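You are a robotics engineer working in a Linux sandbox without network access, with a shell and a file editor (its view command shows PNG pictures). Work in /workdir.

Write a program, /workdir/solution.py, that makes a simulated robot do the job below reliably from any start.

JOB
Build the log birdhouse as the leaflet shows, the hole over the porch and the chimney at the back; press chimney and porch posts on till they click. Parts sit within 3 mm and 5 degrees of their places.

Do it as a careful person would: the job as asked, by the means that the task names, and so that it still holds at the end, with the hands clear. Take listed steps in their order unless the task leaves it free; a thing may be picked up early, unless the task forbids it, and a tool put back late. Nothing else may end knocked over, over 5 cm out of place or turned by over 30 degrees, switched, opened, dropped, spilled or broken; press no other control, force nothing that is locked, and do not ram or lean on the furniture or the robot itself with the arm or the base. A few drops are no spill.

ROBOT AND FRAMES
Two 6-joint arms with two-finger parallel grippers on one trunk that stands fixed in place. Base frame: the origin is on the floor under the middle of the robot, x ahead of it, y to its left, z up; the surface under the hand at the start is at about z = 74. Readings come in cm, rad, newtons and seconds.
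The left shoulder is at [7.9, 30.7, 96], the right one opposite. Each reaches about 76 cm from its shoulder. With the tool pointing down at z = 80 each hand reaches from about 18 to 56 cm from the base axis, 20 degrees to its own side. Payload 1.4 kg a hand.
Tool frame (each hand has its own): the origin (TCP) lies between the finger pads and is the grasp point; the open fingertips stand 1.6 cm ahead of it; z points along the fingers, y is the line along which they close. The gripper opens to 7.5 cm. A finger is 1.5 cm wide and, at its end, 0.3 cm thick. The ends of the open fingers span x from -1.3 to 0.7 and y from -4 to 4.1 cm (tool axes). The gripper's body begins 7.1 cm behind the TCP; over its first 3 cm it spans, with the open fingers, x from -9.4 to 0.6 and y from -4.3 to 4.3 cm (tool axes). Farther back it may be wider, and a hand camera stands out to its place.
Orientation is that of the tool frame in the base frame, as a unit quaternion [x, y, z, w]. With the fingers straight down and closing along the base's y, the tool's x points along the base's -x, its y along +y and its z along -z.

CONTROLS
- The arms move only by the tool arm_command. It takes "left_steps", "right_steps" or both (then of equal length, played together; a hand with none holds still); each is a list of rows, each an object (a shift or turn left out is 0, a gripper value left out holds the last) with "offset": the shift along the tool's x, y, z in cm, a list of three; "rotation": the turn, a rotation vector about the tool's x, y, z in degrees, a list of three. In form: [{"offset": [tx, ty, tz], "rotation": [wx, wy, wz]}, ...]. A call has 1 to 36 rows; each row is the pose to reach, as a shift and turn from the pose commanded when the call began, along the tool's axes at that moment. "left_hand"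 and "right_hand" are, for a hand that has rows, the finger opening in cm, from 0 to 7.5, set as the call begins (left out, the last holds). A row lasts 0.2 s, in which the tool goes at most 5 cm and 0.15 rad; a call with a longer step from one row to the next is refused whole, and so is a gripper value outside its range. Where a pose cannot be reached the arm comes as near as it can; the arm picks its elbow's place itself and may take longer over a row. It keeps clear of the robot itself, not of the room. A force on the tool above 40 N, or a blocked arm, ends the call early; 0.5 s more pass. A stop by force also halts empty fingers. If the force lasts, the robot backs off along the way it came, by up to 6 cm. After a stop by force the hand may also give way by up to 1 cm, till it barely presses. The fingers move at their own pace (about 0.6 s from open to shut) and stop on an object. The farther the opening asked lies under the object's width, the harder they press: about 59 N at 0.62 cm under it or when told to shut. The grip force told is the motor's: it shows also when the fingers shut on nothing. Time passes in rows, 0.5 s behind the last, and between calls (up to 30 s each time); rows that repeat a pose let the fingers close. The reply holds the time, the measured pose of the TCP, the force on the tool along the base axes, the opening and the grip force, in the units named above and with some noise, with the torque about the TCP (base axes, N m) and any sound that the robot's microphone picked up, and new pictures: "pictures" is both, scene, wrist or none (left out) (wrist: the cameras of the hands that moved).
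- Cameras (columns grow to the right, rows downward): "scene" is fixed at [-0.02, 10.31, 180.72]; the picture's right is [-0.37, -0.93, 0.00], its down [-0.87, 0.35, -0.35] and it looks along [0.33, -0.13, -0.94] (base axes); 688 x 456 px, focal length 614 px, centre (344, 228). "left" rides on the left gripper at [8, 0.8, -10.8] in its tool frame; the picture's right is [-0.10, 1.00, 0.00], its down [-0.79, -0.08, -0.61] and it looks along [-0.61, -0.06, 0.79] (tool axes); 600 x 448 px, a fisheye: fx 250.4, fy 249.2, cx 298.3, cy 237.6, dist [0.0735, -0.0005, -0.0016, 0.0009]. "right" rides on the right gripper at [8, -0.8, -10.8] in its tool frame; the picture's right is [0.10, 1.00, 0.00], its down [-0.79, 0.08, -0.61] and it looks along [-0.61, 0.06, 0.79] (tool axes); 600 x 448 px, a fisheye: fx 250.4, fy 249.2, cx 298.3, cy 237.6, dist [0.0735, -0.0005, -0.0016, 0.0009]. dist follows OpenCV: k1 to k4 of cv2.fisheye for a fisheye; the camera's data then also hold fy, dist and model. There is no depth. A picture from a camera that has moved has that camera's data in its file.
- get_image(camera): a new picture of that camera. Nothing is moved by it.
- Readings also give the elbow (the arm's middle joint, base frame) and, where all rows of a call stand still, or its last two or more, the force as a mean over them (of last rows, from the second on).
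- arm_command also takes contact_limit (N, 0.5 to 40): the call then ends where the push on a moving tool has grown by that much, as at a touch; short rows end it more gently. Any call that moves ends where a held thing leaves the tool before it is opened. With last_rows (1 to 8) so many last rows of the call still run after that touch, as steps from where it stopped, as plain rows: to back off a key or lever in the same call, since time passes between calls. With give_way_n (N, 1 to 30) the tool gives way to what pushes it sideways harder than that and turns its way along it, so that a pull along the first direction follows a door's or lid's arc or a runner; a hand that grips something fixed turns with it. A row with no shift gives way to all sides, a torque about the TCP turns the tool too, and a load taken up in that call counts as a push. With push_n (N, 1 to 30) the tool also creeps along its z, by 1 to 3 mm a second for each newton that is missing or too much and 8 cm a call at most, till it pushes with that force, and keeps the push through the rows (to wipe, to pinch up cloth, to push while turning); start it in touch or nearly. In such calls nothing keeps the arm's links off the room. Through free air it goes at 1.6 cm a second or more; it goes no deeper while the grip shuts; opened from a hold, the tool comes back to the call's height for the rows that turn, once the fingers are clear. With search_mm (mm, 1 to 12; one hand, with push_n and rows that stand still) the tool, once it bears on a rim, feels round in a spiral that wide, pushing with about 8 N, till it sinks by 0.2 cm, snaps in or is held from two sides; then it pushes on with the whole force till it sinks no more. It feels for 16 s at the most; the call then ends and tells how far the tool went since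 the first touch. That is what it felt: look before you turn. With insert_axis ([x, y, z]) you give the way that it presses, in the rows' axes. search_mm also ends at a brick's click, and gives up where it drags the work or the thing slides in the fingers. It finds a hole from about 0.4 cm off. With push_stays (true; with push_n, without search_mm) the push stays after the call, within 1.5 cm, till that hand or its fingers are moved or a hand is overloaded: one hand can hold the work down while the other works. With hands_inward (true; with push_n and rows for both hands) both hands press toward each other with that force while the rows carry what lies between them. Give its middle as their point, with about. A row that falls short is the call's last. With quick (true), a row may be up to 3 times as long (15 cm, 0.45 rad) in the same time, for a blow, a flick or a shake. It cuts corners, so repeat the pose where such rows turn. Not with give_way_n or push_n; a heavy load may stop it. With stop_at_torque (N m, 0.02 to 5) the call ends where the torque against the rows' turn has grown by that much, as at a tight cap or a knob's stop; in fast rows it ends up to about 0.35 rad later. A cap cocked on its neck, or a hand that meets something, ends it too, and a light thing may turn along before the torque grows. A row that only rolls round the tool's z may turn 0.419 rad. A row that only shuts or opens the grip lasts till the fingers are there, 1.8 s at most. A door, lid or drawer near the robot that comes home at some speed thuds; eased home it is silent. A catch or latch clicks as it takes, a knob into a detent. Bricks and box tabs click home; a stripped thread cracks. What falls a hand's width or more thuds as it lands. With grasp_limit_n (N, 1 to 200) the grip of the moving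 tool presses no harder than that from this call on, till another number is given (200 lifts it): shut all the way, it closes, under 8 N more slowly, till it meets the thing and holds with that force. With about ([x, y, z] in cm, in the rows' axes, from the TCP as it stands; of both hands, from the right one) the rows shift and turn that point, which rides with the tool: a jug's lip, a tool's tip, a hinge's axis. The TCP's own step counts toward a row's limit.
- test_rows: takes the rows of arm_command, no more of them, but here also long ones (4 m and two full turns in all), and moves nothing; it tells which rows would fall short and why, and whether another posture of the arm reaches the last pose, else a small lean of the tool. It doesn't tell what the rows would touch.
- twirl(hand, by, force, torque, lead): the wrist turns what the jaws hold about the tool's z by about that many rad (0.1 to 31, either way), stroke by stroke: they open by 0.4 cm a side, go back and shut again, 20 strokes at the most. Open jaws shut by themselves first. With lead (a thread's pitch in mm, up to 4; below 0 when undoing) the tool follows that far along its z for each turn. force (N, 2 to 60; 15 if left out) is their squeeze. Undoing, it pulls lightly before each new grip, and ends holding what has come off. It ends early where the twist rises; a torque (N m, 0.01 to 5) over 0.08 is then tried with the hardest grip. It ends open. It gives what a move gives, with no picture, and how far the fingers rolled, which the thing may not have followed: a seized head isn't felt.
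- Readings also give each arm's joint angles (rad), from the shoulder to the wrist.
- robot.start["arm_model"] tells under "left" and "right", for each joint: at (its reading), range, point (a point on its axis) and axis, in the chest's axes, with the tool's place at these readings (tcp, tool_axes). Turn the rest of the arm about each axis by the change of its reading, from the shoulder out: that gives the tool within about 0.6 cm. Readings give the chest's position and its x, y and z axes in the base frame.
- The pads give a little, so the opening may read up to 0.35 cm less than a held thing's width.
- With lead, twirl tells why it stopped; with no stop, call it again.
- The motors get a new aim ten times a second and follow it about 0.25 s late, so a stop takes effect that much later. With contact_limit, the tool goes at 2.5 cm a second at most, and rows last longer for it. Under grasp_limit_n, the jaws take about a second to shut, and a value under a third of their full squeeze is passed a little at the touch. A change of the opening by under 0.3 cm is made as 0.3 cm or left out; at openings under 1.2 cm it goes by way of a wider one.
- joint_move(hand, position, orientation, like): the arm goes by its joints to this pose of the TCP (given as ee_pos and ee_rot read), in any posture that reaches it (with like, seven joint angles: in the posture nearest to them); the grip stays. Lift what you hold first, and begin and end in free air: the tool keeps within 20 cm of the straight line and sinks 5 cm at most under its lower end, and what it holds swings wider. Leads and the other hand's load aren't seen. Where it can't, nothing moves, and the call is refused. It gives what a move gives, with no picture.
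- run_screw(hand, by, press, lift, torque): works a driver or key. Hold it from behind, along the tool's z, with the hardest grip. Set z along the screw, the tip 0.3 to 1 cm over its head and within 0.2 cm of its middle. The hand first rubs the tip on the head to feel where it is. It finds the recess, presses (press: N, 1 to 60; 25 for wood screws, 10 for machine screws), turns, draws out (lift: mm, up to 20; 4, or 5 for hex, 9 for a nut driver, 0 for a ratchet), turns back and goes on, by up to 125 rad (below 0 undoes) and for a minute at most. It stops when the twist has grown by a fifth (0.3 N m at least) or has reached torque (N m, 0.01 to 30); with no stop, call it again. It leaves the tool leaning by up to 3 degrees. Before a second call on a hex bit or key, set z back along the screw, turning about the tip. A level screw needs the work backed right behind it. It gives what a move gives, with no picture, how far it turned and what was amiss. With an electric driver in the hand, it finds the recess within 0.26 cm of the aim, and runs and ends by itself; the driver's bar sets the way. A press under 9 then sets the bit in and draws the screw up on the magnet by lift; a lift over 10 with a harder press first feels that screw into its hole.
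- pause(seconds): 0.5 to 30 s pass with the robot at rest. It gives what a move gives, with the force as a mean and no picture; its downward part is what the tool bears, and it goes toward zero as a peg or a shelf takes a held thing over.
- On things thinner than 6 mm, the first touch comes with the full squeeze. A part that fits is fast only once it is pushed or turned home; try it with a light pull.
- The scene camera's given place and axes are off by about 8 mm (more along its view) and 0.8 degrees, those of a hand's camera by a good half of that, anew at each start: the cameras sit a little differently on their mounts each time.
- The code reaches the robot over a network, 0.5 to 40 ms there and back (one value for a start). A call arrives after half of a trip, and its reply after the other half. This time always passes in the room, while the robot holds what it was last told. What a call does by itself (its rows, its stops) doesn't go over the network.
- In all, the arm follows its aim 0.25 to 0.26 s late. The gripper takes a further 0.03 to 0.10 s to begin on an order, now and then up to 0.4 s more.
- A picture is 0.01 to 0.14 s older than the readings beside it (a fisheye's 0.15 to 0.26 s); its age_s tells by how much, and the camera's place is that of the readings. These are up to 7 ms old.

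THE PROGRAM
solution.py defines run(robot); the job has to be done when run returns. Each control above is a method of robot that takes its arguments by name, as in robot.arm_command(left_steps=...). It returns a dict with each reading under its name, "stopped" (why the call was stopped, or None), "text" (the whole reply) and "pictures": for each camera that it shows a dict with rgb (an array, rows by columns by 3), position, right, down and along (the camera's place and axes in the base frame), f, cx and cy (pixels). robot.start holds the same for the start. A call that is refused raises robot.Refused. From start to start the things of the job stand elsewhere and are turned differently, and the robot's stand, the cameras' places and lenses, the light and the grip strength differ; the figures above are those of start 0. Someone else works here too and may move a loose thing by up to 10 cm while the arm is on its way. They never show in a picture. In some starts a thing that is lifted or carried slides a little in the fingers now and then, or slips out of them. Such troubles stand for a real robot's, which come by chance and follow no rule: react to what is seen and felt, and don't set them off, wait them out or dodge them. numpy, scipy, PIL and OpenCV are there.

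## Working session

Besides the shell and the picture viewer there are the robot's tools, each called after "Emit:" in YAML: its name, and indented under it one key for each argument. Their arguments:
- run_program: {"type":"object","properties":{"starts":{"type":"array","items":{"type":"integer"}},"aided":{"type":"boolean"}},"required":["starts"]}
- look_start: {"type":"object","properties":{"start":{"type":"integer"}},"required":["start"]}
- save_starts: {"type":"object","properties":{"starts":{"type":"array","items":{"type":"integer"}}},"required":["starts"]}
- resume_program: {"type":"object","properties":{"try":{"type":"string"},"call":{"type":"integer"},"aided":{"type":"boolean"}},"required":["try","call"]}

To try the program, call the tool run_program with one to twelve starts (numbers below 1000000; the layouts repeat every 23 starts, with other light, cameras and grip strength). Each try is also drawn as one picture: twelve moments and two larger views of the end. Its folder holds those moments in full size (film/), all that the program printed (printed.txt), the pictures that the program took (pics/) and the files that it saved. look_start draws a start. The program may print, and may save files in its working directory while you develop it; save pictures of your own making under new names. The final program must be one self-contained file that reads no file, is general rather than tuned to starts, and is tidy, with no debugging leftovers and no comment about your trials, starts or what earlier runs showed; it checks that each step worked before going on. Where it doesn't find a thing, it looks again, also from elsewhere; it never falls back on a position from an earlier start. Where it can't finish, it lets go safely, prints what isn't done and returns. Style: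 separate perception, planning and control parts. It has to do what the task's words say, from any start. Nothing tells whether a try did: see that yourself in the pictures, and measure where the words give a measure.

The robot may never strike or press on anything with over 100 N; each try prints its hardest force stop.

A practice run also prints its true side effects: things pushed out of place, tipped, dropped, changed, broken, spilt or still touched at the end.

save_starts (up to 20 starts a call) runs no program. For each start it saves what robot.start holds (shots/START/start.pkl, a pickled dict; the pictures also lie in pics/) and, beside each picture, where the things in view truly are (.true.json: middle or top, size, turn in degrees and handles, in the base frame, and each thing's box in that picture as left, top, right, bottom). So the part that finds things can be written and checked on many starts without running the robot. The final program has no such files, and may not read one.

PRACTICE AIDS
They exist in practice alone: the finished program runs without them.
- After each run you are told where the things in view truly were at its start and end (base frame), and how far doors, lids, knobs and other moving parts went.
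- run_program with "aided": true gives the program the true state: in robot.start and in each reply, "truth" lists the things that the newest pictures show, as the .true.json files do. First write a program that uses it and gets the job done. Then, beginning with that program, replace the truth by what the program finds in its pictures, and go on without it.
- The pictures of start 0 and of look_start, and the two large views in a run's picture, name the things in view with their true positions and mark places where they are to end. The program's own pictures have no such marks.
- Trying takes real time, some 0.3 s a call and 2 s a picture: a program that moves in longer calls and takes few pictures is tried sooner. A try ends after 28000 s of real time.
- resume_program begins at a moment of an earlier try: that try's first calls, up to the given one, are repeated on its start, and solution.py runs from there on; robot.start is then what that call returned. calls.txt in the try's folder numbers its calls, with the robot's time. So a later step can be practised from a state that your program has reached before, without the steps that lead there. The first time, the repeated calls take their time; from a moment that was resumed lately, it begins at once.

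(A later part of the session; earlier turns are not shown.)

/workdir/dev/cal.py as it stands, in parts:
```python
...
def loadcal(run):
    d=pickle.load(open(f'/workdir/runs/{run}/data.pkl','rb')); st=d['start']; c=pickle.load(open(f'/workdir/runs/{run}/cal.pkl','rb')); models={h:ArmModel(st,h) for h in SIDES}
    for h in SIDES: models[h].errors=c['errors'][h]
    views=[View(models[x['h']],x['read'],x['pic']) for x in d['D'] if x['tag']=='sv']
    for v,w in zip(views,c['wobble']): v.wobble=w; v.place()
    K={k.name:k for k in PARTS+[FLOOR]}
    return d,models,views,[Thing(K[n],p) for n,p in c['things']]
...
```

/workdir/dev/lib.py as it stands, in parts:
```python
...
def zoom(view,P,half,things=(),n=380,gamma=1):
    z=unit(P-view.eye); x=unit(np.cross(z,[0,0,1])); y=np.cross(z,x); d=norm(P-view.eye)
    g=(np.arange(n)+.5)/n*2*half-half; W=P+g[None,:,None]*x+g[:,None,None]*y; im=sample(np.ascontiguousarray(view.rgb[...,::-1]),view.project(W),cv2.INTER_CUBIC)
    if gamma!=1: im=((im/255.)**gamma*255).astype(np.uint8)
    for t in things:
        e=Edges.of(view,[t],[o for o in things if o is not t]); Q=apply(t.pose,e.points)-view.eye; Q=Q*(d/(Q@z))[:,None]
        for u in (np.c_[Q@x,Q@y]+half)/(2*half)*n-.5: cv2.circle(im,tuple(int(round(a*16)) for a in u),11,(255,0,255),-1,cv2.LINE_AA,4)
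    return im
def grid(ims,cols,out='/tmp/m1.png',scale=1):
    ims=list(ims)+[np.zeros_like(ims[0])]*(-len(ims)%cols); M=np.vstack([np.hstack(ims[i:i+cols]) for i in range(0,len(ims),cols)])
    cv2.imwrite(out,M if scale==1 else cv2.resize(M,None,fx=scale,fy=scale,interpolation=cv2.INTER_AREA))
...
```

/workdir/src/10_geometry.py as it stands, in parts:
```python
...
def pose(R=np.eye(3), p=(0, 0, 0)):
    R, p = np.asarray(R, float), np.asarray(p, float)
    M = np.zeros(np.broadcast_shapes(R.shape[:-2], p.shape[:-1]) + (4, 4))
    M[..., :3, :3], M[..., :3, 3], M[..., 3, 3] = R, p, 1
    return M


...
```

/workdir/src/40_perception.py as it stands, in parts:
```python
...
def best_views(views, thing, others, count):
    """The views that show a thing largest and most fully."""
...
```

```bash
cd /workdir; cat src/40_perception.py
```

```text
# =============================================================================
# Perception: pictures, edge fits, finding parts, and calibration
# =============================================================================

def ramp(value, low, high):
    return np.clip((value - low) / (high - low), 0, 1)


def sample(image, pixels, how=cv2.INTER_LINEAR):
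    """Image values at a 2-D array of pixel positions; zero outside."""
    return cv2.remap(image, np.ascontiguousarray(pixels, np.float32), None, how)


class View:
    """A fisheye picture of a wrist camera, with the pose of the camera and its hand."""

    def __init__(self, model, reply, picture):
        self.model, self.opening = model, reply[model.side + "_width"]
        self.read = read_pose(reply, model.side)
        self.given_mount = inverse(self.read) @ camera_pose(picture)
        self.focal = np.array([picture["f"], picture["fy"]])
        self.centre = np.array([picture["cx"], picture["cy"]]) - 0.5
        self.distortion = np.r_[np.array(picture["dist"])[::-1], 1]
        self.rgb = picture["rgb"]
        red, green, blue = np.moveaxis(self.rgb.astype(np.float32), 2, 0)
        tones = np.dstack([(red + green + blue) / 3, red - blue, 1.5 * green - 0.75 * (red + blue)])
        self.tones = cv2.GaussianBlur(tones, (0, 0), 0.6)
        self.wobble = np.zeros(6)
        self._colours = None
        self.place()
        self.open = self._open_pixels()

    def camera_for(self, errors):
        return self.model.true_pose(self.read, errors) @ self.given_mount @ self.model.mount_error(errors)

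    def place(self):
        self.camera = self.camera_for(self.model.errors) @ from_twist(self.wobble)
        self.tool = self.camera @ inverse(self.given_mount @ self.model.mount_error())
        self.eye = self.camera[:3, 3]

    def pixels_of(self, local):
        """Pixel positions of points in the camera's frame."""
        across = np.hypot(local[..., X], local[..., Y]) + 1e-9
        angle = np.arctan2(across, local[..., Z])
        scale = angle * np.polyval(self.distortion, angle * angle) / across
        return local[..., :2] * scale[..., None] * self.focal + self.centre

    def project(self, points):
        return self.pixels_of((points - self.eye) @ self.camera[:3, :3])

    def _open_pixels(self):
        """Mask of the pixels inside the lens that the hand does not cover."""
        mask = np.zeros(self.rgb.shape[:2], np.uint8)
        cv2.circle(mask, tuple(int(c) for c in self.centre), 296, 1, -1)
        for piece in hand_pieces(self.opening):
            points = (piece[:, None] + piece[None]).reshape(-1, 3) / 2
            outline = cv2.convexHull(self.project(apply(self.tool, points)).round().astype(np.int32))
            cv2.fillConvexPoly(mask, outline, 0)
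        return cv2.erode(mask, np.ones((7, 7)), borderValue=0).astype(np.float32)

    def shows(self, points):
        """Which points fall on open pixels."""
        if not len(points):
            return np.zeros(0, bool)
        return sample(self.open, self.project(points)[None], cv2.INTER_NEAREST)[0] > 0

    @property
    def colours(self):
        """How warm, green, bright and unlike the table each pixel is, from 0 to 1."""
        if self._colours is None:
            self._colours = self._classify()
        return self._colours

    def _classify(self):
        smooth = cv2.GaussianBlur(self.rgb.astype(np.float32), (0, 0), 0.8)
        red, green, blue = np.moveaxis(np.log(smooth + 15) - 0.6 * np.log(268 - smooth), 2, 0)
        tint = np.dstack([red - blue, green - (red + blue) / 2, (red + green + blue) / 3])
        spots = np.array(list(itertools.product(np.arange(30, 62), np.arange(-45, 46), [TABLE])))
        spots = spots[self.shows(spots)]
        seen = sample(tint, self.project(spots)[None])[0] if len(spots) > 50 else tint[self.open > 0]
        table = np.median(seen[seen[:, 0] <= np.median(seen[:, 0])], axis=0)
        tint[..., 2] -= table[2]
        tint[..., :2] -= table[:2] * np.exp(0.5 * np.minimum(tint[..., 2:], 0))
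        bare = (np.abs(tint) < (0.22, 0.08, 0.5)).all(2) * self.open
        local = cv2.resize(np.dstack([tint * bare[..., None], bare]), None, fx=0.25, fy=0.25,
                           interpolation=cv2.INTER_AREA)
        local = cv2.resize(cv2.GaussianBlur(local, (0, 0), 6), self.open.shape[::-1])
        warmth, greenness, light = np.moveaxis(tint - local[..., :3] / (local[..., 3:] + 0.02), 2, 0)
        green = ramp(greenness - 0.3 * np.maximum(warmth, 0), 0.12, 0.24) * (1 - ramp(light, 0.9, 1.3))
        warm, bright = ramp(warmth, 0.18, 0.34), ramp(light, 0.2, 0.45)
        solid = np.maximum.reduce([warm, green, bright])
        return np.dstack([np.maximum(warm, bright) * (1 - green), green, bright * (1 - ramp(warmth, 0.3, 0.6)),
                          solid]).astype(np.float32)

    def hidden(self, points, things, own=None):
        """Which points lie behind any of the things."""
        hidden = np.zeros(len(points), bool)
        for thing in things:
            into, rest = inverse(thing.pose), np.flatnonzero(~hidden)
            grow, short = (-0.01, 0.05) if thing is own else (0.04, 0.3)
            hidden[rest] = thing.shape.hides(apply(into, self.eye), apply(into, points[rest]), grow, short)
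        return hidden


class Edges:
    """Model edge points of one rigid body that a view should show, and where it shows them."""

    def __init__(self, view, points, tangents):
        self.view, self.points, self.tangents = view, points, tangents

    @classmethod
    def of(cls, view, body, others):
        """The edges of a body, which is a list of things; the first one gives the frame."""
        points, tangents = [], []
        for thing in body:
            shape = thing.shape
            toward = unit(apply(inverse(thing.pose), view.eye) - shape.points)
            facing = np.sort([(toward * shape.left).sum(1), (toward * shape.right).sum(1)], axis=0)
            keep = np.flatnonzero((facing[1] > 0) & ((facing[0] <= 0) | shape.sharp & (facing[0] > 0.25)))
            keep = keep[view.shows(apply(thing.pose, shape.points[keep]))]
            keep = keep[~view.hidden(apply(thing.pose, shape.points[keep]), list(body) + list(others), thing)]
            local = inverse(body[0].pose) @ thing.pose
            points.append(apply(local, shape.points[keep]))
            tangents.append(shape.tangents[keep] @ local[:3, :3].T)
        return cls(view, np.vstack(points), np.vstack(tangents))

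    def search(self, relative, reach):
        """Finds the picture's edge near each point, for the body at a pose in the camera's frame."""
        expected = self.view.pixels_of(apply(relative, self.points))
        along = unit(self.view.pixels_of(apply(relative, self.points + 0.01 * self.tangents)) - expected)
        self.normals = along[:, ::-1] * (-1, 1)
        offsets = np.arange(-reach - 1.5, reach + 1.6, 0.5)
        slope = self._slopes(expected, along, offsets)
        before, here, after = slope[:, :-2], slope[:, 1:-1], slope[:, 2:]
        merit = here * (here >= before) * (here > after) * np.exp(-0.5 * (offsets[2:-2] / (0.62 * reach)) ** 2)
        best = np.arange(len(merit)), merit.argmax(1)
        bend = np.minimum(before[best] - 2 * here[best] + after[best], -1e-3)
        found = offsets[2:-2][best[1]] + np.clip(0.25 * (before[best] - after[best]) / bend, -0.5, 0.5)
        self.pixels = expected + found[:, None] * self.normals
        self.strength = np.where(merit[best] > 0, here[best], 0)

    def _slopes(self, pixels, along, offsets):
        lines = pixels[:, None] + offsets[:, None] * self.normals[:, None]
        profile = sum(sample(self.view.tones, lines + side * along[:, None], cv2.INTER_CUBIC)
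                      for side in (-1.2, 0, 1.2)) / 3
        return norm(profile[:, 2:] - profile[:, :-2])

    def misses(self, relative):
        return ((self.pixels - self.view.pixels_of(apply(relative, self.points))) * self.normals).sum(1)

    def equations(self, relative, tolerance):
        """Normal equations for a twist of the body, with far misses weighted down."""
        miss = self.misses(relative)
        slopes = np.stack([miss - self.misses(relative @ pose(p=1e-3 * axis)) for axis in np.eye(3)], 1) * 1e3
        jacobian = np.c_[slopes, np.cross(self.points, slopes)]
        weight = 0.8 * ramp(self.strength, 3, 25) ** 2 / (1 + (miss / tolerance) ** 2) ** 2
        return jacobian.T * weight @ jacobian, jacobian.T @ (weight * miss)

    def agreement(self, relative):
        """From 0 to 1 for each point: how surely the picture has an edge there."""
        return ramp(self.strength, 4, 12) * (1 - ramp(np.abs(self.misses(relative)), 0.7, 1.5))


class Outline(Edges):
    """Edges that are only sought where a large convex thing ends and the table begins."""

    def _slopes(self, pixels, along, offsets):
        outward = np.sign(((pixels - (pixels.min(0) + pixels.max(0)) / 2) * self.normals).sum(1))[:, None]

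        def solid(distances):
            return np.mean([sample(self.view.colours, pixels[:, None] + (offsets[1:-1] + d * outward)[..., None]
                                   * self.normals[:, None])[..., SOLID] for d in distances], axis=0)

        return 40 * np.maximum(solid((-1, -3, -6, -10, -15)) - solid((1, 2, 3)) - 0.4, 0)


COARSE, MEDIUM, FINE = (10, 7, 5, 3, 2, 2), (5, 3, 2, 2), (3, 2, 2)
ON_TABLE = np.array([1.0, 1.0, 0.08, 0.15 * DEG, 0.15 * DEG, 10 * DEG])
FREE = np.array([1.0, 1.0, 1.0, 3 * DEG, 3 * DEG, 5 * DEG])
WOBBLE = np.array([0.04] * 3 + [0.07 * DEG] * 3)


class Fit:
    """Moves a body from its given pose till its edges lie on those of the views.

    The spread tells how far it may be off, along and about the given axes.
    The support is the share of its expected edges that the pictures confirm.
    While that is poor, the fit starts again from poses near its best one.
    """

    def __init__(self, views, body, others=(), spread=ON_TABLE, reaches=MEDIUM, axes=np.eye(3), restarts=0,
                 finder=Edges):
        self.start = body[0].pose
        into_axes = adjoint(pose(axes.T @ self.start[:3, :3]))
        self.prior = into_axes.T / spread ** 2 @ into_axes
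        self.edges = [e for e in (finder.of(view, body, others) for view in views) if len(e.points) >= 8]
        self.count = sum(len(edges.points) for edges in self.edges)
        best = self._descend(self.start, reaches)
        kicks = np.random.default_rng(0).normal(size=(restarts, 6)) * spread * 0.4
        for kick in kicks @ np.linalg.inv(into_axes).T:
            if best[0] > 0.8:
                break
            best = max(best, self._descend(best[1] @ from_twist(kick), MEDIUM), key=lambda result: result[0])
        self.support, self.pose = self._descend(best[1], (2,)) if restarts else best

    def _descend(self, start, reaches):
        self.pose = start
        for reach in reaches:
            for edges in self.edges:
                edges.search(self.relative(edges), reach)
            for _ in range(2):
                stiffness, pull = self.prior, -self.prior @ to_twist(inverse(self.start) @ self.pose)
                for edges in self.edges:
                    matrix, vector = self._equations(edges, 0.4 * reach, shaky=len(self.edges) > 1)
                    stiffness, pull = stiffness + matrix, pull + vector
                self.pose = self.pose @ from_twist(np.linalg.solve(stiffness, pull))
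        return sum(e.agreement(self.relative(e)).sum() for e in self.edges) / (self.count + 5), self.pose

    def relative(self, edges):
        return inverse(edges.view.camera) @ self.pose

    def _equations(self, edges, tolerance, shaky):
        matrix, vector = edges.equations(self.relative(edges), tolerance)
        if not shaky:
            return matrix, vector
        carry = adjoint(inverse(self.relative(edges)))
        soften = np.linalg.inv(np.eye(6) + matrix @ (carry * WOBBLE ** 2) @ carry.T)
        return soften @ matrix, soften @ vector


def best_views(views, thing, others, count):
    """The views that show a thing largest and most fully."""
    probes = apply(thing.pose, thing.kind.hull.points[::3])
    probes += 0.15 * (thing.middle - probes)
    rated = []
    for view in views:
        shown = view.shows(probes)
        if shown.mean() > 0.3:
            shown[shown] = ~view.hidden(probes[shown], others)
            offset = view.eye - thing.middle
            rated.append((shown.mean() ** 2 * (0.3 + unit(offset)[Z]) / norm(offset) ** 2, view))
    return [view for merit, view in sorted(rated, key=lambda r: -r[0])[:count] if merit > 0]


def colour_share(views, thing, others=()):
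    """How much of what the views show at a thing's place has its colour."""
    probes = apply(thing.pose, thing.kind.hull.points)
    probes += 0.3 * (probes.mean(0) - probes)
    values = [np.zeros(1)]
    for view in views:
        shown = probes[view.shows(probes)]
        shown = shown[~view.hidden(shown, others)]
        if len(shown):
            values.append(sample(view.colours, view.project(shown)[None])[0, :, thing.kind.colour])
    return np.concatenate(values).mean()


class Map:
    """What the views show at a few heights over the table, as seen from above."""

    CELL, HEIGHTS = 0.4, (1.0, 3.5, 6.0)

    def __init__(self, views, others=(), low=(12, -64), high=(80, 60), heights=HEIGHTS):
        xs, ys = (np.arange(a, b, self.CELL) for a, b in zip(low, high))
        self.cells = np.stack(np.meshgrid(xs, ys, indexing="ij"), -1)
        self.heights = heights
        masks = [self._mask(view, others) for view in views]
        self.layers = [self._layer(views, masks, TABLE + height) for height in heights]

    @staticmethod
    def _mask(view, others):
        mask = view.open.copy()
        for piece in (apply(thing.pose, p) for thing in others for p in thing.shape.pieces):
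            if apply(inverse(view.camera), piece)[:, Z].min() > 0:
                cv2.fillConvexPoly(mask, cv2.convexHull(view.project(piece).round().astype(np.int32)), 0)
        return mask

    def _layer(self, views, masks, z):
        points = np.insert(self.cells, Z, z, axis=-1)
        total, weights = 0.7e-3, 1e-3
        for view, mask in zip(views, masks):
            pixels, offset = view.project(points), view.eye - points
            weight = (sample(mask, pixels) * (30 / norm(offset)) ** 2 * unit(offset)[..., Z] ** 2)[..., None]
            total, weights = total + weight * sample(view.colours, pixels), weights + weight
        return ramp(total / weights, 0.45, 0.92).astype(np.float32)

    def candidates(self, kind, rest):
        """Yields the matches (score, pose on the table) of a kind in a resting pose, best first."""
        reach = int(kind.hull.radius / self.CELL) + 4
        grid = np.stack(np.meshgrid(*[np.arange(-reach, reach + 1) * self.CELL] * 2, indexing="ij"), -1)
        yaws = np.arange(0, np.pi, (15 if kind.hull.radius < 4 else 6) * DEG)
        scores = np.array([self._match(kind, spin(Z, yaw) @ rest, grid) for yaw in yaws])
        best = scores.max(0)
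        while True:
            cell = np.unravel_index(best.argmax(), best.shape)
            where = pose(turn(Z, yaws[scores[:, cell[0], cell[1]].argmax()]), np.r_[self.cells[cell], TABLE])
            yield best[cell], where
            best[self.under(Thing(kind, where @ rest), 1.2)] = -1

    def under(self, thing, margin):
        """Mask of the cells that a thing stands on."""
        points = np.insert(self.cells.reshape(-1, 2), Z, TABLE + self.heights[0], axis=1)
        near = thing.kind.hull.distance(apply(inverse(thing.pose), points), margin + 0.1) < margin
        return near.reshape(self.cells.shape[:2])

    def erase(self, thing):
        self.layers[0][self.under(thing, 0.4)] = 0

    def _match(self, kind, where, grid):
        distances = [kind.hull.distance(apply(inverse(where), np.insert(grid.reshape(-1, 2), Z, z, axis=1)), 3)
                     .reshape(grid.shape[:2]) for z in self.heights]
        inside = [(d < -0.1) / (np.array(distances) < -0.1).sum() for d in distances]
        around = [(d > 0.35) & (distances[0] < 1.1) for d in distances]
        shares = np.array([0.7, 0.2, 0.1][:len(self.heights)])
        score = 0
        for layer, body, ring, share in zip(self.layers, inside, around, shares / shares.sum()):
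            for channel, kernel in ((kind.colour, body), (SOLID, -share * ring / ring.sum())):
                if kernel.any():
                    score = score + cv2.filter2D(layer[..., channel], -1, kernel, borderType=cv2.BORDER_CONSTANT)
        return score


def level(thing):
    """The pose of the thing resting on the table that is nearest to its own."""
    rest = max(itertools.chain(*thing.kind.rests), key=lambda r: r[Z, :3] @ thing.pose[Z, :3])
    flat = thing.pose @ inverse(rest)
    yaw = np.arctan2(flat[Y, X] - flat[X, Y], flat[X, X] + flat[Y, Y])
    return pose(turn(Z, yaw), (flat[X, 3], flat[Y, 3], TABLE)) @ rest


def overlap(a, b):
    """Whether two things would take up the same room."""
    probes = [apply(inverse(q.pose) @ p.pose, (p.kind.hull.points + p.kind.hull.points.mean(0)) / 2)
              for p, q in ((a, b), (b, a))]
    return min(b.kind.hull.distance(probes[0], 1).min(), a.kind.hull.distance(probes[1], 1).min()) < 0


def find_parts(views, wanted, known):
    """Finds loose parts on the table, large ones first; wanted maps kinds to counts.

    Sure matches are taken at once; the others compete for what is still missing.
    """
    chart, found, doubtful = Map(views, known), [], []

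    def missing(kind):
        return sum(thing.kind is kind for thing in found) < wanted[kind]

    def is_free(thing):
        return not any(overlap(thing, other) for other in found + list(known))

    for thing in known:
        chart.erase(thing)
    for kind in sorted(wanted, key=lambda k: -k.shape.radius):
        for rests in (r for r in kind.rests if missing(kind)):
            for score, where in itertools.islice(chart.candidates(kind, rests[0]), wanted[kind] + 5):
                if score < 0.3 or not missing(kind):
                    break
                thing = confirm(views, [Thing(kind, where @ rest) for rest in rests], found + list(known))
                thing.merit = thing.support + 0.5 * score
                if thing.support > 0.8 and score > 0.6 and is_free(thing):
                    found.append(thing)
                    chart.erase(thing)
                elif thing.support > 0.45:
                    doubtful.append(thing)
    for thing in sorted(doubtful, key=lambda t: -t.merit):
        if missing(thing.kind) and is_free(thing):
            found.append(thing)
    return found


def confirm(views, guesses, others):
    """Fits each guess at one thing on the table and returns the best, with its support."""
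    chosen = best_views(views, guesses[0], others, 3)
    spread = ON_TABLE * np.r_[0.7, 0.7, 1, 1, 1, 0.7]
    fits = [Fit(chosen, [guess], others, spread, COARSE[1:], restarts=3) for guess in guesses]
    best = max(fits, key=lambda fit: fit.support)
    thing = guesses[0].at(level(guesses[0].at(best.pose)))
    thing.support = best.support if colour_share(chosen, thing, others) > 0.5 else 0
    return thing


def lock_on_floor(view, near, turns):
    """A sure fit of the floor near a pose in a view whose camera may be some degrees off, or None."""
    def fit(start):
        plate = Thing(FLOOR, start)
        plate.shape = FLOOR.hull
        spread = FREE * (3, 3, 3, 0.7, 0.7, 1)
        start = Fit([view], [plate], spread=spread, reaches=(36, 28, 20, 14, 9, 6), finder=Outline).pose
        start = Fit([view], [Thing(FLOOR, start)], spread=FREE, reaches=COARSE[1:4]).pose
        return Fit([view], [Thing(FLOOR, start)], spread=FREE, restarts=6)

    def starts():
        yield from (near @ rest for rest in turns)
        chart = Map([view], (), near[:2, 3] - 18, near[:2, 3] + 18, heights=(PLATE - 0.3,))
        where = next(chart.candidates(FLOOR, pose()))[1]
        where = min((where @ rest for rest in FLOOR.rests[0]), key=lambda start: gap(start, near)[1])
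        yield from (where @ rest for rest in turns)

    return next((f for f in map(fit, starts()) if f.support > 0.72 and f.count > 250), None)


def measure_mount(model, views):
    """Finds the camera's true mount from the fingers; returns the information on it."""
    prior = np.diag(model.SPREAD[model.MOUNT] ** -2)
    fingers = [Edges(view, *finger_edges(view.opening)) for view in views]
    for reach in (14, 10) + COARSE + FINE:
        stiffness, pull = prior, -prior @ model.errors[model.MOUNT]
        for edges in fingers:
            mount = edges.view.given_mount @ model.mount_error()
            edges.search(inverse(mount), reach)
            matrix, vector = edges.equations(inverse(mount), 0.5 * reach)
            carry = adjoint(mount)
            stiffness, pull = stiffness + carry.T @ matrix @ carry, pull - carry.T @ vector
        model.errors[model.MOUNT] += np.linalg.solve(stiffness, pull)
    return stiffness


class Calibration:
    """Fits the arms' errors and the poses of things on the table to what many views show."""

    def __init__(self, models, mount_information):
        self.models, self.size = list(models), len(ArmModel.SPREAD)
        self.expected = [model.errors.copy() for model in self.models]
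        self.priors = [np.diag(ArmModel.SPREAD ** -2) for _ in self.models]
        for prior, information in zip(self.priors, mount_information):
            prior[ArmModel.MOUNT, ArmModel.MOUNT] = information
        self.sightings = []

    def start_on_floor(self, views):
        """Finds the floor with each arm and fits both arms to it. Returns it, or None."""
        floors = [self._lock_on([view for view in views if view.model is model]) for model in self.models]
        if None in floors:
            return None
        self.sightings = [(view, floors[0], *rest) for view, _, *rest in self.sightings]
        self.solve(4)
        for view in views:
            view.place()
        return floors[0]

    def _lock_on(self, views):
        chart, before = Map(views, heights=(PLATE - 0.3,)), list(self.sightings)
        for _, where in itertools.islice(chart.candidates(FLOOR, pose()), 3):
            floor, locked = Thing(FLOOR, where), []
            ranked = best_views(views, floor, (), len(views))
            for view in ranked + ranked:
                if view in locked:
                    continue
                if not locked and view not in ranked[:5]:
                    break
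                view.place()
                fit = lock_on_floor(view, floor.pose, FLOOR.rests[0][:1 if locked else 4])
                if fit:
                    if not locked:
                        floor.pose = level(floor.at(fit.pose))
                    locked.append(view)
                    self.add(floor, fit.edges[0], fit.relative(fit.edges[0]))
                    self.solve(2)
            if len(locked) >= 3:
                return floor
            self.sightings = list(before)
        return None

    def add(self, thing, edges, relative, tolerance=0.8):
        self.sightings.append((edges.view, thing, relative, *edges.equations(relative, tolerance)))

    def refine(self, views, things, reaches):
        """Looks for the things' edges in all views and fits everything to them, again and again."""
        seen = [(thing, Edges.of(view, [thing], [t for t in things if t is not thing]))
                for view in views for thing in things if norm(thing.middle - view.eye) < 48]
        seen = [(thing, edges) for thing, edges in seen if len(edges.points) > 20]
        for reach in reaches:
            self.sightings = []
            for thing, edges in seen:
                relative = inverse(edges.view.camera) @ thing.pose
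                edges.search(relative, reach)
                if reach > 2 or edges.agreement(relative).mean() > 0.35:
                    self.add(thing, edges, relative, 0.4 * reach)
            self.solve(1)

    def solve(self, rounds):
        views = list(dict.fromkeys(s[0] for s in self.sightings))
        things = list(dict.fromkeys(s[1] for s in self.sightings))
        sizes = [self.size] * len(self.models) + [6] * len(views) + [3] * len(things)
        index = dict(zip(self.models + views + things, np.split(np.arange(sum(sizes)), np.cumsum(sizes)[:-1])))
        for _ in range(rounds):
            step = np.linalg.solve(*self._equations(views, things, index, sum(sizes)))
            for model in self.models:
                model.errors += step[index[model]]
            for view in views:
                view.wobble += step[index[view]]
                view.place()
            for thing in things:
                x, y, yaw = step[index[thing]]
                thing.pose = pose(turn(Z, yaw) @ thing.pose[:3, :3], thing.pose[:3, 3] + (x, y, 0))

    def _equations(self, views, things, index, size):
        stiffness, pull = np.eye(size) * 1e-2, np.zeros(size)

        def add(keys, jacobian, matrix, vector):
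            where = np.concatenate([index[key] for key in keys])
            stiffness[np.ix_(where, where)] += jacobian.T @ matrix @ jacobian
            pull[where] += jacobian.T @ vector

        for model, prior, expected in zip(self.models, self.priors, self.expected):
            add([model], np.eye(self.size), prior, prior @ (expected - model.errors))
        slopes = {}
        for view in views:
            weight = np.diag(WOBBLE ** -2) / (1 + ((view.wobble / WOBBLE) ** 2).sum() / 40)
            add([view], np.eye(6), weight, -weight @ view.wobble)
            cameras = np.array([view.camera_for(view.model.errors + 1e-5 * e) for e in np.eye(self.size + 1, self.size)])
            slopes[view] = np.c_[to_twist(inverse(cameras[-1]) @ cameras[:-1]).T * 1e5, np.eye(6)]
        for view, thing, seen, matrix, vector in self.sightings:
            relative = inverse(view.camera) @ thing.pose
            jacobian = np.c_[-adjoint(inverse(relative)) @ slopes[view],
                             adjoint(pose(thing.pose[:3, :3].T))[:, [0, 1, 5]]]
            add([view.model, view, thing], jacobian, matrix, vector - matrix @ to_twist(inverse(seen) @ relative))
        return stiffness, pull
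```

```bash
cd /workdir; cat dev/lib.py dev/cal.py dev/calall.sh dev/ex.py solution.py dev/pf.py dev/vis0.py; ls runs/010_start13 runs/010_start13/pics | head -60
```

```text
import glob,os,pickle,sys,time
for _f in sorted(glob.glob('/workdir/src/[0-9]*.py')): exec(compile(open(_f).read(),_f,'exec'),globals())
np.set_printoptions(precision=2,suppress=True,linewidth=170)
def draw(view,things,sc=2,col=(255,0,255),crop=None):
    im=cv2.resize(view.rgb[...,::-1],None,fx=sc,fy=sc,interpolation=cv2.INTER_CUBIC)
    for t in things:
        e=Edges.of(view,[t],[o for o in things if o is not t])
        for u in view.project(apply(t.pose,e.points)): cv2.circle(im,tuple(int(round(x*16)) for x in (u+.5)*sc-.5),10,col,-1,cv2.LINE_AA,4)
    return im
def zoom(view,P,half,things=(),n=380,gamma=1):
    z=unit(P-view.eye); x=unit(np.cross(z,[0,0,1])); y=np.cross(z,x); d=norm(P-view.eye)
    g=(np.arange(n)+.5)/n*2*half-half; W=P+g[None,:,None]*x+g[:,None,None]*y; im=sample(np.ascontiguousarray(view.rgb[...,::-1]),view.project(W),cv2.INTER_CUBIC)
    if gamma!=1: im=((im/255.)**gamma*255).astype(np.uint8)
    for t in things:
        e=Edges.of(view,[t],[o for o in things if o is not t]); Q=apply(t.pose,e.points)-view.eye; Q=Q*(d/(Q@z))[:,None]
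        for u in (np.c_[Q@x,Q@y]+half)/(2*half)*n-.5: cv2.circle(im,tuple(int(round(a*16)) for a in u),11,(255,0,255),-1,cv2.LINE_AA,4)
    return im
def grid(ims,cols,out='/tmp/m1.png',scale=1):
    ims=list(ims)+[np.zeros_like(ims[0])]*(-len(ims)%cols); M=np.vstack([np.hstack(ims[i:i+cols]) for i in range(0,len(ims),cols)])
    cv2.imwrite(out,M if scale==1 else cv2.resize(M,None,fx=scale,fy=scale,interpolation=cv2.INTER_AREA))
def yaw_of(M): return np.degrees(np.arctan2(M[1,0],M[0,0]))
from lib import *
def calibrate(run,verbose=True):
    d=pickle.load(open(f'/workdir/runs/{run}/data.pkl','rb')); st=d['start']; t0=time.process_time()
    models={h:ArmModel(st,h) for h in SIDES}; info=[]
    for h,m in models.items():
        V=[View(m,st,st['pictures'][h])]+[View(m,x['read'],x['pic']) for x in d['D'] if x['h']==h and x['tag']=='fing']
        info.append(measure_mount(m,V))
    cal=Calibration(models.values(),info); floor=None; views=[]; sup=[]
    views=[View(models[x['h']],x['read'],x['pic']) for x in d['D'] if x['tag']=='sv']
    floor=cal.start_on_floor(views); sup=[sum(s[0].model is m for s in cal.sightings) for m in models.values()]
    t1=time.process_time()
    things=find_parts(views,{k:k.count for k in PARTS[:5]},[floor]); cal.refine(views,[floor]+[t for t in things if t.support>.6],(5,4,3,2)); t2=time.process_time()
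    things=find_parts(views,{k:k.count for k in PARTS},[floor]); cal.refine(views,[floor]+[t for t in things if t.kind in PARTS[:5]],(3,2,2)); t3=time.process_time()
    if verbose:
        print(run,np.array(sup),'times',np.diff([t0,t1,t2,t3]))
        print('  ',' '.join('%s(%.0f,%.0f %.2f)'%(''.join(w[0] for w in t.kind.name.split()),*t.middle[:2],t.support) for t in things))
        A=[];B=[];Yw=[]
        for t in st['truth']:
            c=np.array(t['centre']); o=min([floor]+things,key=lambda o:norm(o.middle[:2]-c[:2]))
            if norm(o.middle[:2]-c[:2])>2 or o.kind.name not in t['name']: print('   MISSED',t['name'],c); continue
            A.append(o.middle[:2]);B.append(c[:2])
        A=np.array(A);B=np.array(B); a=A-A.mean(0); b=B-B.mean(0); th=np.arctan2((a[:,0]*b[:,1]-a[:,1]*b[:,0]).sum(),(a*b).sum())
        print('   resid',(a@turn(Z,th)[:2,:2].T-b).std(0),'shift',B.mean(0)-A.mean(0),np.degrees(th).round(2),'wobble',np.std([v.wobble for v in views],0)*[1,1,1,57.3,57.3,57.3])
        print('   ',*[np.r_[m.errors[12:15],np.degrees(m.errors[15:])] for m in models.values()])
    pickle.dump(dict(errors={h:m.errors for h,m in models.items()},things=[(t.kind.name,t.pose) for t in [floor]+things],wobble=[v.wobble for v in views]),open(f'/workdir/runs/{run}/cal.pkl','wb'))
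    return d,models,views,floor,things,cal
def loadcal(run):
    d=pickle.load(open(f'/workdir/runs/{run}/data.pkl','rb')); st=d['start']; c=pickle.load(open(f'/workdir/runs/{run}/cal.pkl','rb')); models={h:ArmModel(st,h) for h in SIDES}
    for h in SIDES: models[h].errors=c['errors'][h]
    views=[View(models[x['h']],x['read'],x['pic']) for x in d['D'] if x['tag']=='sv']
    for v,w in zip(views,c['wobble']): v.wobble=w; v.place()
    K={k.name:k for k in PARTS+[FLOOR]}
    return d,models,views,[Thing(K[n],p) for n,p in c['things']]
if __name__=='__main__':
    for r in sys.argv[1:]: calibrate(r)
export OMP_NUM_THREADS=1 OPENBLAS_NUM_THREADS=1; python3 cal.py 010_start0 010_start1 010_start2 010_start3 > /tmp/o1 2>&1 & python3 cal.py 010_start5 010_start10 010_start13 010_start20 > /tmp/o2 2>&1; wait; cat /tmp/o1 /tmp/o2
import sys,time,pickle
sys.path.insert(0,'/workdir/dev')
from kin import *
np.set_printoptions(precision=2,suppress=True,linewidth=160)
class Arm:
    def __init__(s,robot,h):
        s.r=robot;s.h=h;s.last=robot.start;s.cmd=pose(robot.start,h);s.K=Geo(robot.start,h);s.D=[]
    def go(s,G,hand=None,hold=0,line=False,v=4.,quiet=True,**kw):
        if line:
            D=inv(s.cmd)@G; rv=Rot.from_matrix(D[:3,:3]).as_rotvec(); n=int(max(1,np.ceil(np.linalg.norm(D[:3,3])/v),np.ceil(np.linalg.norm(rv)/.13)))
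            path=[s.cmd@T(Rot.from_rotvec(rv*k/n).as_matrix(),D[:3,3]*k/n) for k in range(1,n+1)]
        else:
            a=s.K.ik(s.cmd)[0]; b,sl=s.K.ik(G); assert sl>0 and (b>s.K.lo).all() and (b<s.K.hi).all(),(b,sl)
            n=1
            while True:
                path=s.K.chain(a+(b-a)*np.linspace(0,1,n+1)[:,None])[0]
                if np.linalg.norm(np.diff(path[:,:3,3],axis=0),axis=1).max()<v and max(Rot.from_matrix(path[i,:3,:3].T@path[i+1,:3,:3]).magnitude() for i in range(n))<.135: break
                n+=1
            path=list(path[1:])
        path+=[G]*hold
        while path:
            ch,path=path[:20],path[20:]; Ci=inv(s.cmd)
            rows=[{'offset':(Ci@P)[:3,3].tolist(),'rotation':np.degrees(Rot.from_matrix((Ci@P)[:3,:3]).as_rotvec()).tolist()} for P in ch]
            a={s.h+'_steps':rows}
            if hand is not None: a[s.h+'_hand']=hand
            r=s.r.arm_command(**a,**kw); s.last=r; s.cmd=ch[-1].copy(); P=pose(r,s.h)
            if r['stopped'] or np.linalg.norm(P[:3,3]-s.cmd[:3,3])>1.5:
                print('ABNORMAL',[l for l in r['text'].split('\n') if not l.startswith(('left_','right_','chest'))],[k for k in r if not k.startswith(('left_','right_','chest'))]); s.cmd=P; break
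        if not quiet: print(s.h,'t %.1f'%r['t'],'goal',G[:3,3],'err',P[:3,3]-G[:3,3],np.degrees(Rot.from_matrix(P[:3,:3]@G[:3,:3].T).as_rotvec()),'F',r[s.h+'_ft_force'],r.get(s.h+'_mean force'),'w',r[s.h+'_width'])
        return r
    def snap(a,tag,cam=None):
        r=a.r.get_image(camera=cam or a.h)
        a.D.append(dict(tag=tag,h=a.h,cam=cam or a.h,pic=r['pictures'][cam or a.h],read={k:v for k,v in a.last.items() if k not in('pictures','text','truth')},truth=r.get('truth'),cmd=a.cmd))
import sys,os
sys.path.insert(0,'/workdir/dev')
from ex import *
SURVEY=[(36,12,96,-25,-2,0),(43,9,94,-35,8,0),(28,9,93,-40,-15,0),(40,6,94,-50,25,0),(43,12,95,15,0,-12),(40,18,95,-80,12,-2),(38,22,96,-25,8,25),(47,25,94,-5,3,0),(30,26,92,0,-20,0),(41,40,95,-10,-5,0),(41,37,96,-70,-10,0)]
def run(robot):
    L,R=Arm(robot,'left'),Arm(robot,'right')
    for A,s in((L,1),(R,-1)): A.go(T(down(0,0),[27,37*s,100]),hand=2.5,hold=3); A.snap('fing')
    for A,s in((L,1),(R,-1)):
        for x,y,z,yaw,p,l in SURVEY:
            A.go(T(down(yaw*s,p,l*s),[x,y*s,z]),hand=7.5,hold=2); A.snap('sv')
        A.go(T(down(0,0),[27,37*s,100]))
    pickle.dump(dict(start=robot.start,D=L.D+R.D),open('data.pkl','wb'))
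from ba0 import *
def pfit(sets,P,keys,B=BUILD,rounds=4,maxd=30,camw=(1,300),free=None):
    # sets: list of (pics,masks,S,S0)
    for rd in range(rounds):
        M=build(P,B); derivs(P,M,keys,B); K=len(keys); HK=np.eye(K)*100; bK=np.zeros(K); keep=[]; R=[]
        for pics,masks,S,S0 in sets:
            S[:]=[(M.get(m.name,m),X) for m,X in S]; n=len(pics); N=6*(n+len(S)); H=np.zeros((N+K,N+K)); b=np.zeros(N+K)
            for j,(p,mk) in enumerate(zip(pics,masks)):
                a=slice(6*j,6*j+6); H[a,a]+=np.diag([camw[0]]*3+[camw[1]]*3)
                for o in observe(p,S,mk,3 if rd<2 else 2,2 if rd<2 else 1.2,maxd):
                    r,w,Jc,Jo=lin(p,S,o,1.5 if rd<2 else .8); m=S[o[0]][0]; R.append(r)
                    Jp=np.einsum('nk,nkj->nj',Jo[:,:3],m.dp[o[1]]) if m.name in M else np.zeros((len(r),K))
                    ix=np.r_[6*j:6*j+6,6*(n+o[0]):6*(n+o[0])+6,N:N+K]; J=np.c_[Jc,Jo,Jp]
                    H[np.ix_(ix,ix)]+=J.T*w@J; b[ix]+=J.T@(w*r)
            for k in range(len(S)):
                sg=np.array([.03,.03,.001,.0001,.0001,.006]) if S[k][0].name in BUILD else np.array([1,1,.001,.0001,.0001,.2])
                if free and S[k][0].name in free: sg=np.array(free[S[k][0].name])
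                a=slice(6*(n+k),6*(n+k)+6); W=np.diag(1/sg**2); H[a,a]+=W
                if S[k][0].name in BUILD: b[a]-=W@log6(inv(S0[k][1])@S[k][1])
            X=np.linalg.solve(H[:N,:N],np.c_[H[:N,N:],b[:N]]); HK+=H[N:,N:]-H[N:,:N]@X[:,:K]; bK+=b[N:]-H[N:,:N]@X[:,K]; keep.append(X)
        dk=np.linalg.solve(HK,bK)
        for (pics,masks,S,S0),X in zip(sets,keep):
            d=(X[:,K]-X[:,:K]@dk).reshape(-1,6); n=len(pics)
            for j,p in enumerate(pics): p.C=p.C@exp6(d[j])
            S[:]=[(m,Y@exp6(d[n+k])) for k,(m,Y) in enumerate(S)]
        for k,v in zip(keys,dk): P[k]=round(float(P[k]+v),3)
        R=np.concatenate(R); print(round(np.mean(np.abs(R)<.7),3),len(R),{k:P[k] for k in keys})
    M=build(P,B)
    for pics,masks,S,S0 in sets: S[:]=[(M.get(m.name,m),X) for m,X in S]
def loadba(run):
    d,S,D,mk=load(run); B=pickle.load(open(f'/workdir/runs/{run}/ba.pkl','rb')); S0=list(S); S=[(m,M) for (m,_),M in zip(S,B['S'])]; pics=[]
    for g in B['G']:
        p=Pic(d['D'][g['i']]['pic']); p.C=g['C']; pics.append(p)
    return pics,[mk[g['h']] for g in B['G']],S,S0
if __name__=='__main__':
    sets=[loadba(r) for r in('005_start1','005_start12')]
    P=dict(PAR); pfit(sets,P,list(P),rounds=7)
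    pickle.dump(sets[0][2],open('/tmp/S.pkl','wb'))
import numpy as np, cv2
from scipy.spatial import ConvexHull
from kin import *
def skew(v): return np.array([[0,-v[2],v[1]],[v[2],0,-v[0]],[-v[1],v[0],0]])
def exp6(d): return T(Rot.from_rotvec(d[3:]).as_matrix(),d[:3])
def log6(M): return np.r_[M[:3,3],Rot.from_matrix(M[:3,:3]).as_rotvec()]
def app(M,P): return np.asarray(P)@M[:3,:3].T+M[:3,3]
class Pic:
    def __init__(s,p):
        s.rgb=p['rgb']; s.C0=T(Rot.from_matrix(np.array([p['right'],p['down'],p['along']]).T).as_matrix(),p['position']); s.C=s.C0.copy()
        s.f=np.array([p['f'],p.get('fy',p['f'])]); s.c=np.array([p['cx'],p['cy']])-0.5
        s.k=np.array(p['dist']) if p.get('model')=='fisheye' else None
        im=s.rgb.astype(np.float32)
        s.feat=cv2.GaussianBlur(np.dstack([im.mean(2),1.0*(im[...,0]-im[...,2]),1.5*(im[...,1]-(im[...,0]+im[...,2])/2)]),(0,0),0.6)
    def proj_c(s,X):
        if s.k is None: return X[...,:2]/X[...,2:]*s.f+s.c
        r=np.hypot(X[...,0],X[...,1])+1e-9; th=np.arctan2(r,X[...,2]); t2=th*th
        td=th*(1+t2*(s.k[0]+t2*(s.k[1]+t2*(s.k[2]+t2*s.k[3]))))
        return X[...,:2]*(td/r)[...,None]*s.f+s.c
    def proj(s,P): return s.proj_c(app(inv(s.C),P))
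    def ray_c(s,uv):
        m=(np.asarray(uv,float)-s.c)/s.f
        if s.k is None:
            v=np.concatenate([m,np.ones_like(m[...,:1])],-1); return v/np.linalg.norm(v,axis=-1,keepdims=True)
        td=np.linalg.norm(m,axis=-1)+1e-9; th=td.copy()
        for _ in range(8):
            t2=th*th; th=td/(1+t2*(s.k[0]+t2*(s.k[1]+t2*(s.k[2]+t2*s.k[3]))))
        return np.concatenate([m*(np.sin(th)/td)[...,None],np.cos(th)[...,None]],-1)
    def ray(s,uv): return s.ray_c(uv)@s.C[:3,:3].T
    def on_z(s,uv,z):
        d=s.ray(uv); return s.C[:3,3]+d*((z-s.C[2,3])/d[...,2])[...,None]
def planes(V):
    H=ConvexHull(V); E=np.unique(np.round(H.equations,5),axis=0)
    keep=[]
    for e in E:
        if not any(np.abs(e-k).max()<1e-3 for k in keep): keep.append(e)
    return np.array(keep)
class Model:
    def __init__(s,parts,rings=(),step=0.3,crease=55):
        s.V=[np.array(v,float) for v in parts]; s.PL=[planes(v) for v in s.V]
        rows=[];s.edges=[]
        for k,(V,PL) in enumerate(zip(s.V,s.PL)):
            on=np.abs(V@PL[:,:3].T+PL[:,3])<1e-3
            for i in range(len(PL)):
                for j in range(i):
                    c=V[on[:,i]&on[:,j]]
                    if len(c)<2: continue
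                    n1,n2=PL[i,:3],PL[j,:3]; t=np.cross(n1,n2); t/=np.linalg.norm(t)
                    a,b=c[np.argmin(c@t)],c[np.argmax(c@t)]; L=np.linalg.norm(b-a)
                    if L<0.15: continue
                    m=max(1,int(L/step)); P=a+(b-a)*((np.arange(m)+.5)/m)[:,None]
                    ok=np.ones(m,bool)
                    for u,v in((n1,n2),(n2,n1)):
                        d=v-u*(u@v); d/=np.linalg.norm(d); Q=P+0.02*d-0.004*u
                        for l,O in enumerate(s.PL):
                            if l!=k: ok&=(Q@O[:,:3].T+O[:,3]).max(1)>0
                    if ok.any():
                        for p in P[ok]: rows.append(np.r_[p,t,n1,n2,n1@n2<np.cos(np.radians(crease)),len(s.edges)])
                        s.edges.append((k,a,b,n1,n2))
        for c,n,r in rings:
            c=np.array(c,float);n=np.array(n,float); a=np.cross(n,[.3,.5,.7]);a/=np.linalg.norm(a);b=np.cross(n,a)
            for ph in np.arange(12)*np.pi/6:
                e=a*np.cos(ph)+b*np.sin(ph); rows.append(np.r_[c+r*e,np.cross(n,e),n,n,2,len(s.edges)])
            s.edges.append((-1,c,c,n,n))
        R=np.array(rows); s.p,s.t,s.n1,s.n2,s.kind,s.id=R[:,:3],R[:,3:6],R[:,6:9],R[:,9:12],R[:,12].astype(int),R[:,13].astype(int)
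        A=np.vstack(s.V); s.mid=(A.min(0)+A.max(0))/2; s.rad=np.linalg.norm(A-s.mid,axis=1).max(); s.box=(A.min(0),A.max(0))
        m=max(len(p) for p in s.PL); s.PA=np.array([np.vstack([p,np.tile(p[:1],(m-len(p),1))]) for p in s.PL])
    def hides(s,M,eye,P,grow=0.0,short=0.12):
        Mi=inv(M); e=app(Mi,eye); D=app(Mi,P)-e; L=np.linalg.norm(D,axis=1); U=D/L[:,None]
        with np.errstate(divide='ignore',invalid='ignore'):
            a=(s.box[0]-grow-e)/U; b=(s.box[1]+grow-e)/U
        t0=np.minimum(a,b).max(1); t1=np.maximum(a,b).min(1)
        near=np.flatnonzero((t0<t1)&(t0<L)&(t1>0)); out=np.zeros(len(P),bool)
        if len(near):
            den=np.einsum('nk,mpk->nmp',U[near],s.PA[...,:3]); num=-(s.PA[...,:3]@e+s.PA[...,3]-grow)
            t=num/np.where(np.abs(den)<1e-9,1e-9,den)
            t0=np.where(den<-1e-9,t,0).max(2); t1=np.where(den>=-1e-9,t,1e9).min(2)
            out[near]=(t0<np.minimum(t1,L[near,None]-short)).any(1)
        return out
def prism(prof,axis,a,b):
    prof=np.array(prof,float)
    return np.vstack([np.insert(prof,axis,v,axis=1) for v in(a,b)])
def ngon(r,n=8,c=(0,0)):
    a=(np.arange(n)+.5)*2*np.pi/n; return np.c_[np.cos(a),np.sin(a)]*r/np.cos(np.pi/n)+c
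def box(x0,x1,y0,y1,z0,z1): return prism([(x0,y0),(x1,y0),(x1,y1),(x0,y1)],2,z0,z1)
def lathe(c,rz,n=12): return np.vstack([np.insert(ngon(r,n,c),2,z,axis=1) for r,z in rz])
def visible(pic,k,scene,mask=None):
    m,M=scene[k]; eye=pic.C[:3,3]; e=app(inv(M),eye); v=e-m.p; v/=np.linalg.norm(v,axis=1)[:,None]
    a=(v*m.n1).sum(1); b=(v*m.n2).sum(1); hi=np.maximum(a,b); lo=np.minimum(a,b)
    ok=(hi>0)&((lo<=0)|((m.kind>0)&(lo>0.25)))
    idx=np.flatnonzero(ok); P=app(M,m.p[idx]); uv=pic.proj(P); H,W=pic.rgb.shape[:2]
    ok=(uv>4).all(1)&(uv<[W-5,H-5]).all(1)&(np.linalg.norm(uv-pic.c,axis=1)<292)
    if mask is not None: ok[ok]=~mask[uv[ok,1].astype(int),uv[ok,0].astype(int)]
    idx=idx[ok];P=P[ok]
    for j,(o,O) in enumerate(scene):
        if not len(idx): break
        h=o.hides(O,eye,P,-0.01 if j==k else 0.05,0.05 if j==k else 0.3); idx=idx[~h];P=P[~h]
    return idx
def measure(pic,P,Tn,reach,sig):
    uv=pic.proj(P); t=pic.proj(P+0.01*Tn)-uv; t/=np.linalg.norm(t,axis=1)[:,None]+1e-12; n=np.c_[-t[:,1],t[:,0]]
    o=np.arange(-reach-1.5,reach+1.6,0.5); pr=0
    for w in(-1.2,0,1.2):
        G=(uv[:,None]+o[None,:,None]*n[:,None]+w*t[:,None]).astype(np.float32)
        pr=pr+cv2.remap(pic.feat,G[...,0],G[...,1],cv2.INTER_CUBIC,borderMode=cv2.BORDER_REPLICATE)/3
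    g=np.linalg.norm(pr[:,2:]-pr[:,:-2],axis=2); o=o[1:-1]
    pk=(g[:,1:-1]>=g[:,:-2])&(g[:,1:-1]>g[:,2:])
    sc=np.where(pk,g[:,1:-1],0)*np.exp(-0.5*(o[1:-1]/sig)**2); j=sc.argmax(1)+1; i=np.arange(len(P))
    a,b,c=g[i,j-1],g[i,j],g[i,j+1]; d=o[j]+0.25*(a-c)/np.minimum(a-2*b+c,-1e-6)
    b=np.where(sc.max(1)>0,b,0)
    return uv+n*np.clip(d,-reach-1,reach+1)[:,None],n,b
def dproj(pic,X,n):
    u=pic.proj_c(X); return np.stack([((pic.proj_c(X+1e-4*e)-u)*n).sum(1)/1e-4 for e in np.eye(3)],1),u
def draw(pic,scene,sc=2,mask=None,col=(255,0,255)):
    im=cv2.resize(pic.rgb[...,::-1],None,fx=sc,fy=sc,interpolation=cv2.INTER_CUBIC)
    for k,(m,M) in enumerate(scene):
        i=visible(pic,k,scene,mask)
        for u in pic.proj(app(M,m.p[i])): cv2.circle(im,tuple(int(round(x*16)) for x in (u+.5)*sc-.5),12,col,-1,cv2.LINE_AA,4)
    return im
runs/010_start13:
calls.txt
data.pkl
film
film.png
pics
printed.txt
solution.py

runs/010_start13/pics:
000_left.json
000_left.png
000_right.json
000_right.png
000_scene.json
000_scene.png
002_left.json
002_left.png
004_right.json
004_right.png
007_left.json
007_left.png
009_left.json
009_left.png
011_left.json
011_left.png
014_left.json
014_left.png
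016_left.json
016_left.png
019_left.json
019_left.png
021_left.json
021_left.png
023_left.json
023_left.png
026_left.json
026_left.png
028_left.json
028_left.png
030_left.json
030_left.png
034_right.json
034_right.png
036_right.json
036_right.png
039_right.json
039_right.png
041_right.json
041_right.png
043_right.json
043_right.png
046_right.json
046_right.png
048_right.json
048_right.png
050_right.json
050_right.png
053_right.json
053_right.png
```

View /workdir/start0/pics/000_scene.png

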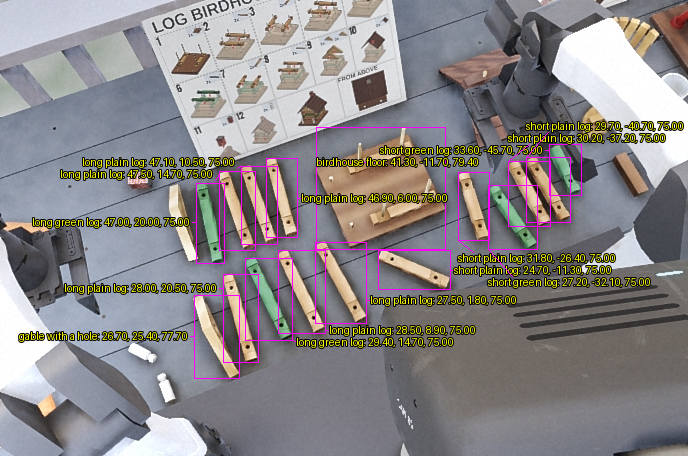

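```bash
cd /workdir; tail -4 runs/010_start0/calls.txt | cut -c1-300; cd dev; cat > /tmp/t.py <<'E'
from cal import *
for r in ('010_start0','010_start2','010_start3'):
    d,models,views,things=loadcal(r)
    for t in things:
        if t.kind in (FLOOR,GABLE,ROOF,CHIMNEY,POST): print(r,t.kind.name,t.middle,t.pose[:3,2],t.pose[:3,0])
d,models,views,things=loadcal('010_start0')
ims=[]
for t in things:
    if t.kind in (ROOF,CHIMNEY,POST):
        for v in best_views(views,t,[],3): ims.append(zoom(v,t.middle,13 if t.kind is ROOF else 4,[t],n=300))
grid(ims,6)
E
PYTHONPATH=. python3 /tmp/t.py
```

```text
47 53.7 s get_image
48 56.2 s arm_command
49 56.2 s get_image
50 58.8 s arm_commandTraceback (most recent call last):
  File "/tmp/t.py", line 1, in <module>
    from cal import *
  File "/workdir/dev/cal.py", line 1, in <module>
    from lib import *
  File "/workdir/dev/lib.py", line 2, in <module>
    for _f in sorted(glob.glob('/workdir/src/[0-9]*.py')): exec(compile(open(_f).read(),_f,'exec'),globals())
                                                           ~~~~^^^^^^^^^^^^^^^^^^^^^^^^^^^^^^^^^^^^^^^^^^^^^^
  File "/workdir/src/10_geometry.py", line 9, in <module>
    import cv2
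ModuleNotFoundError: No module named 'cv2'
```

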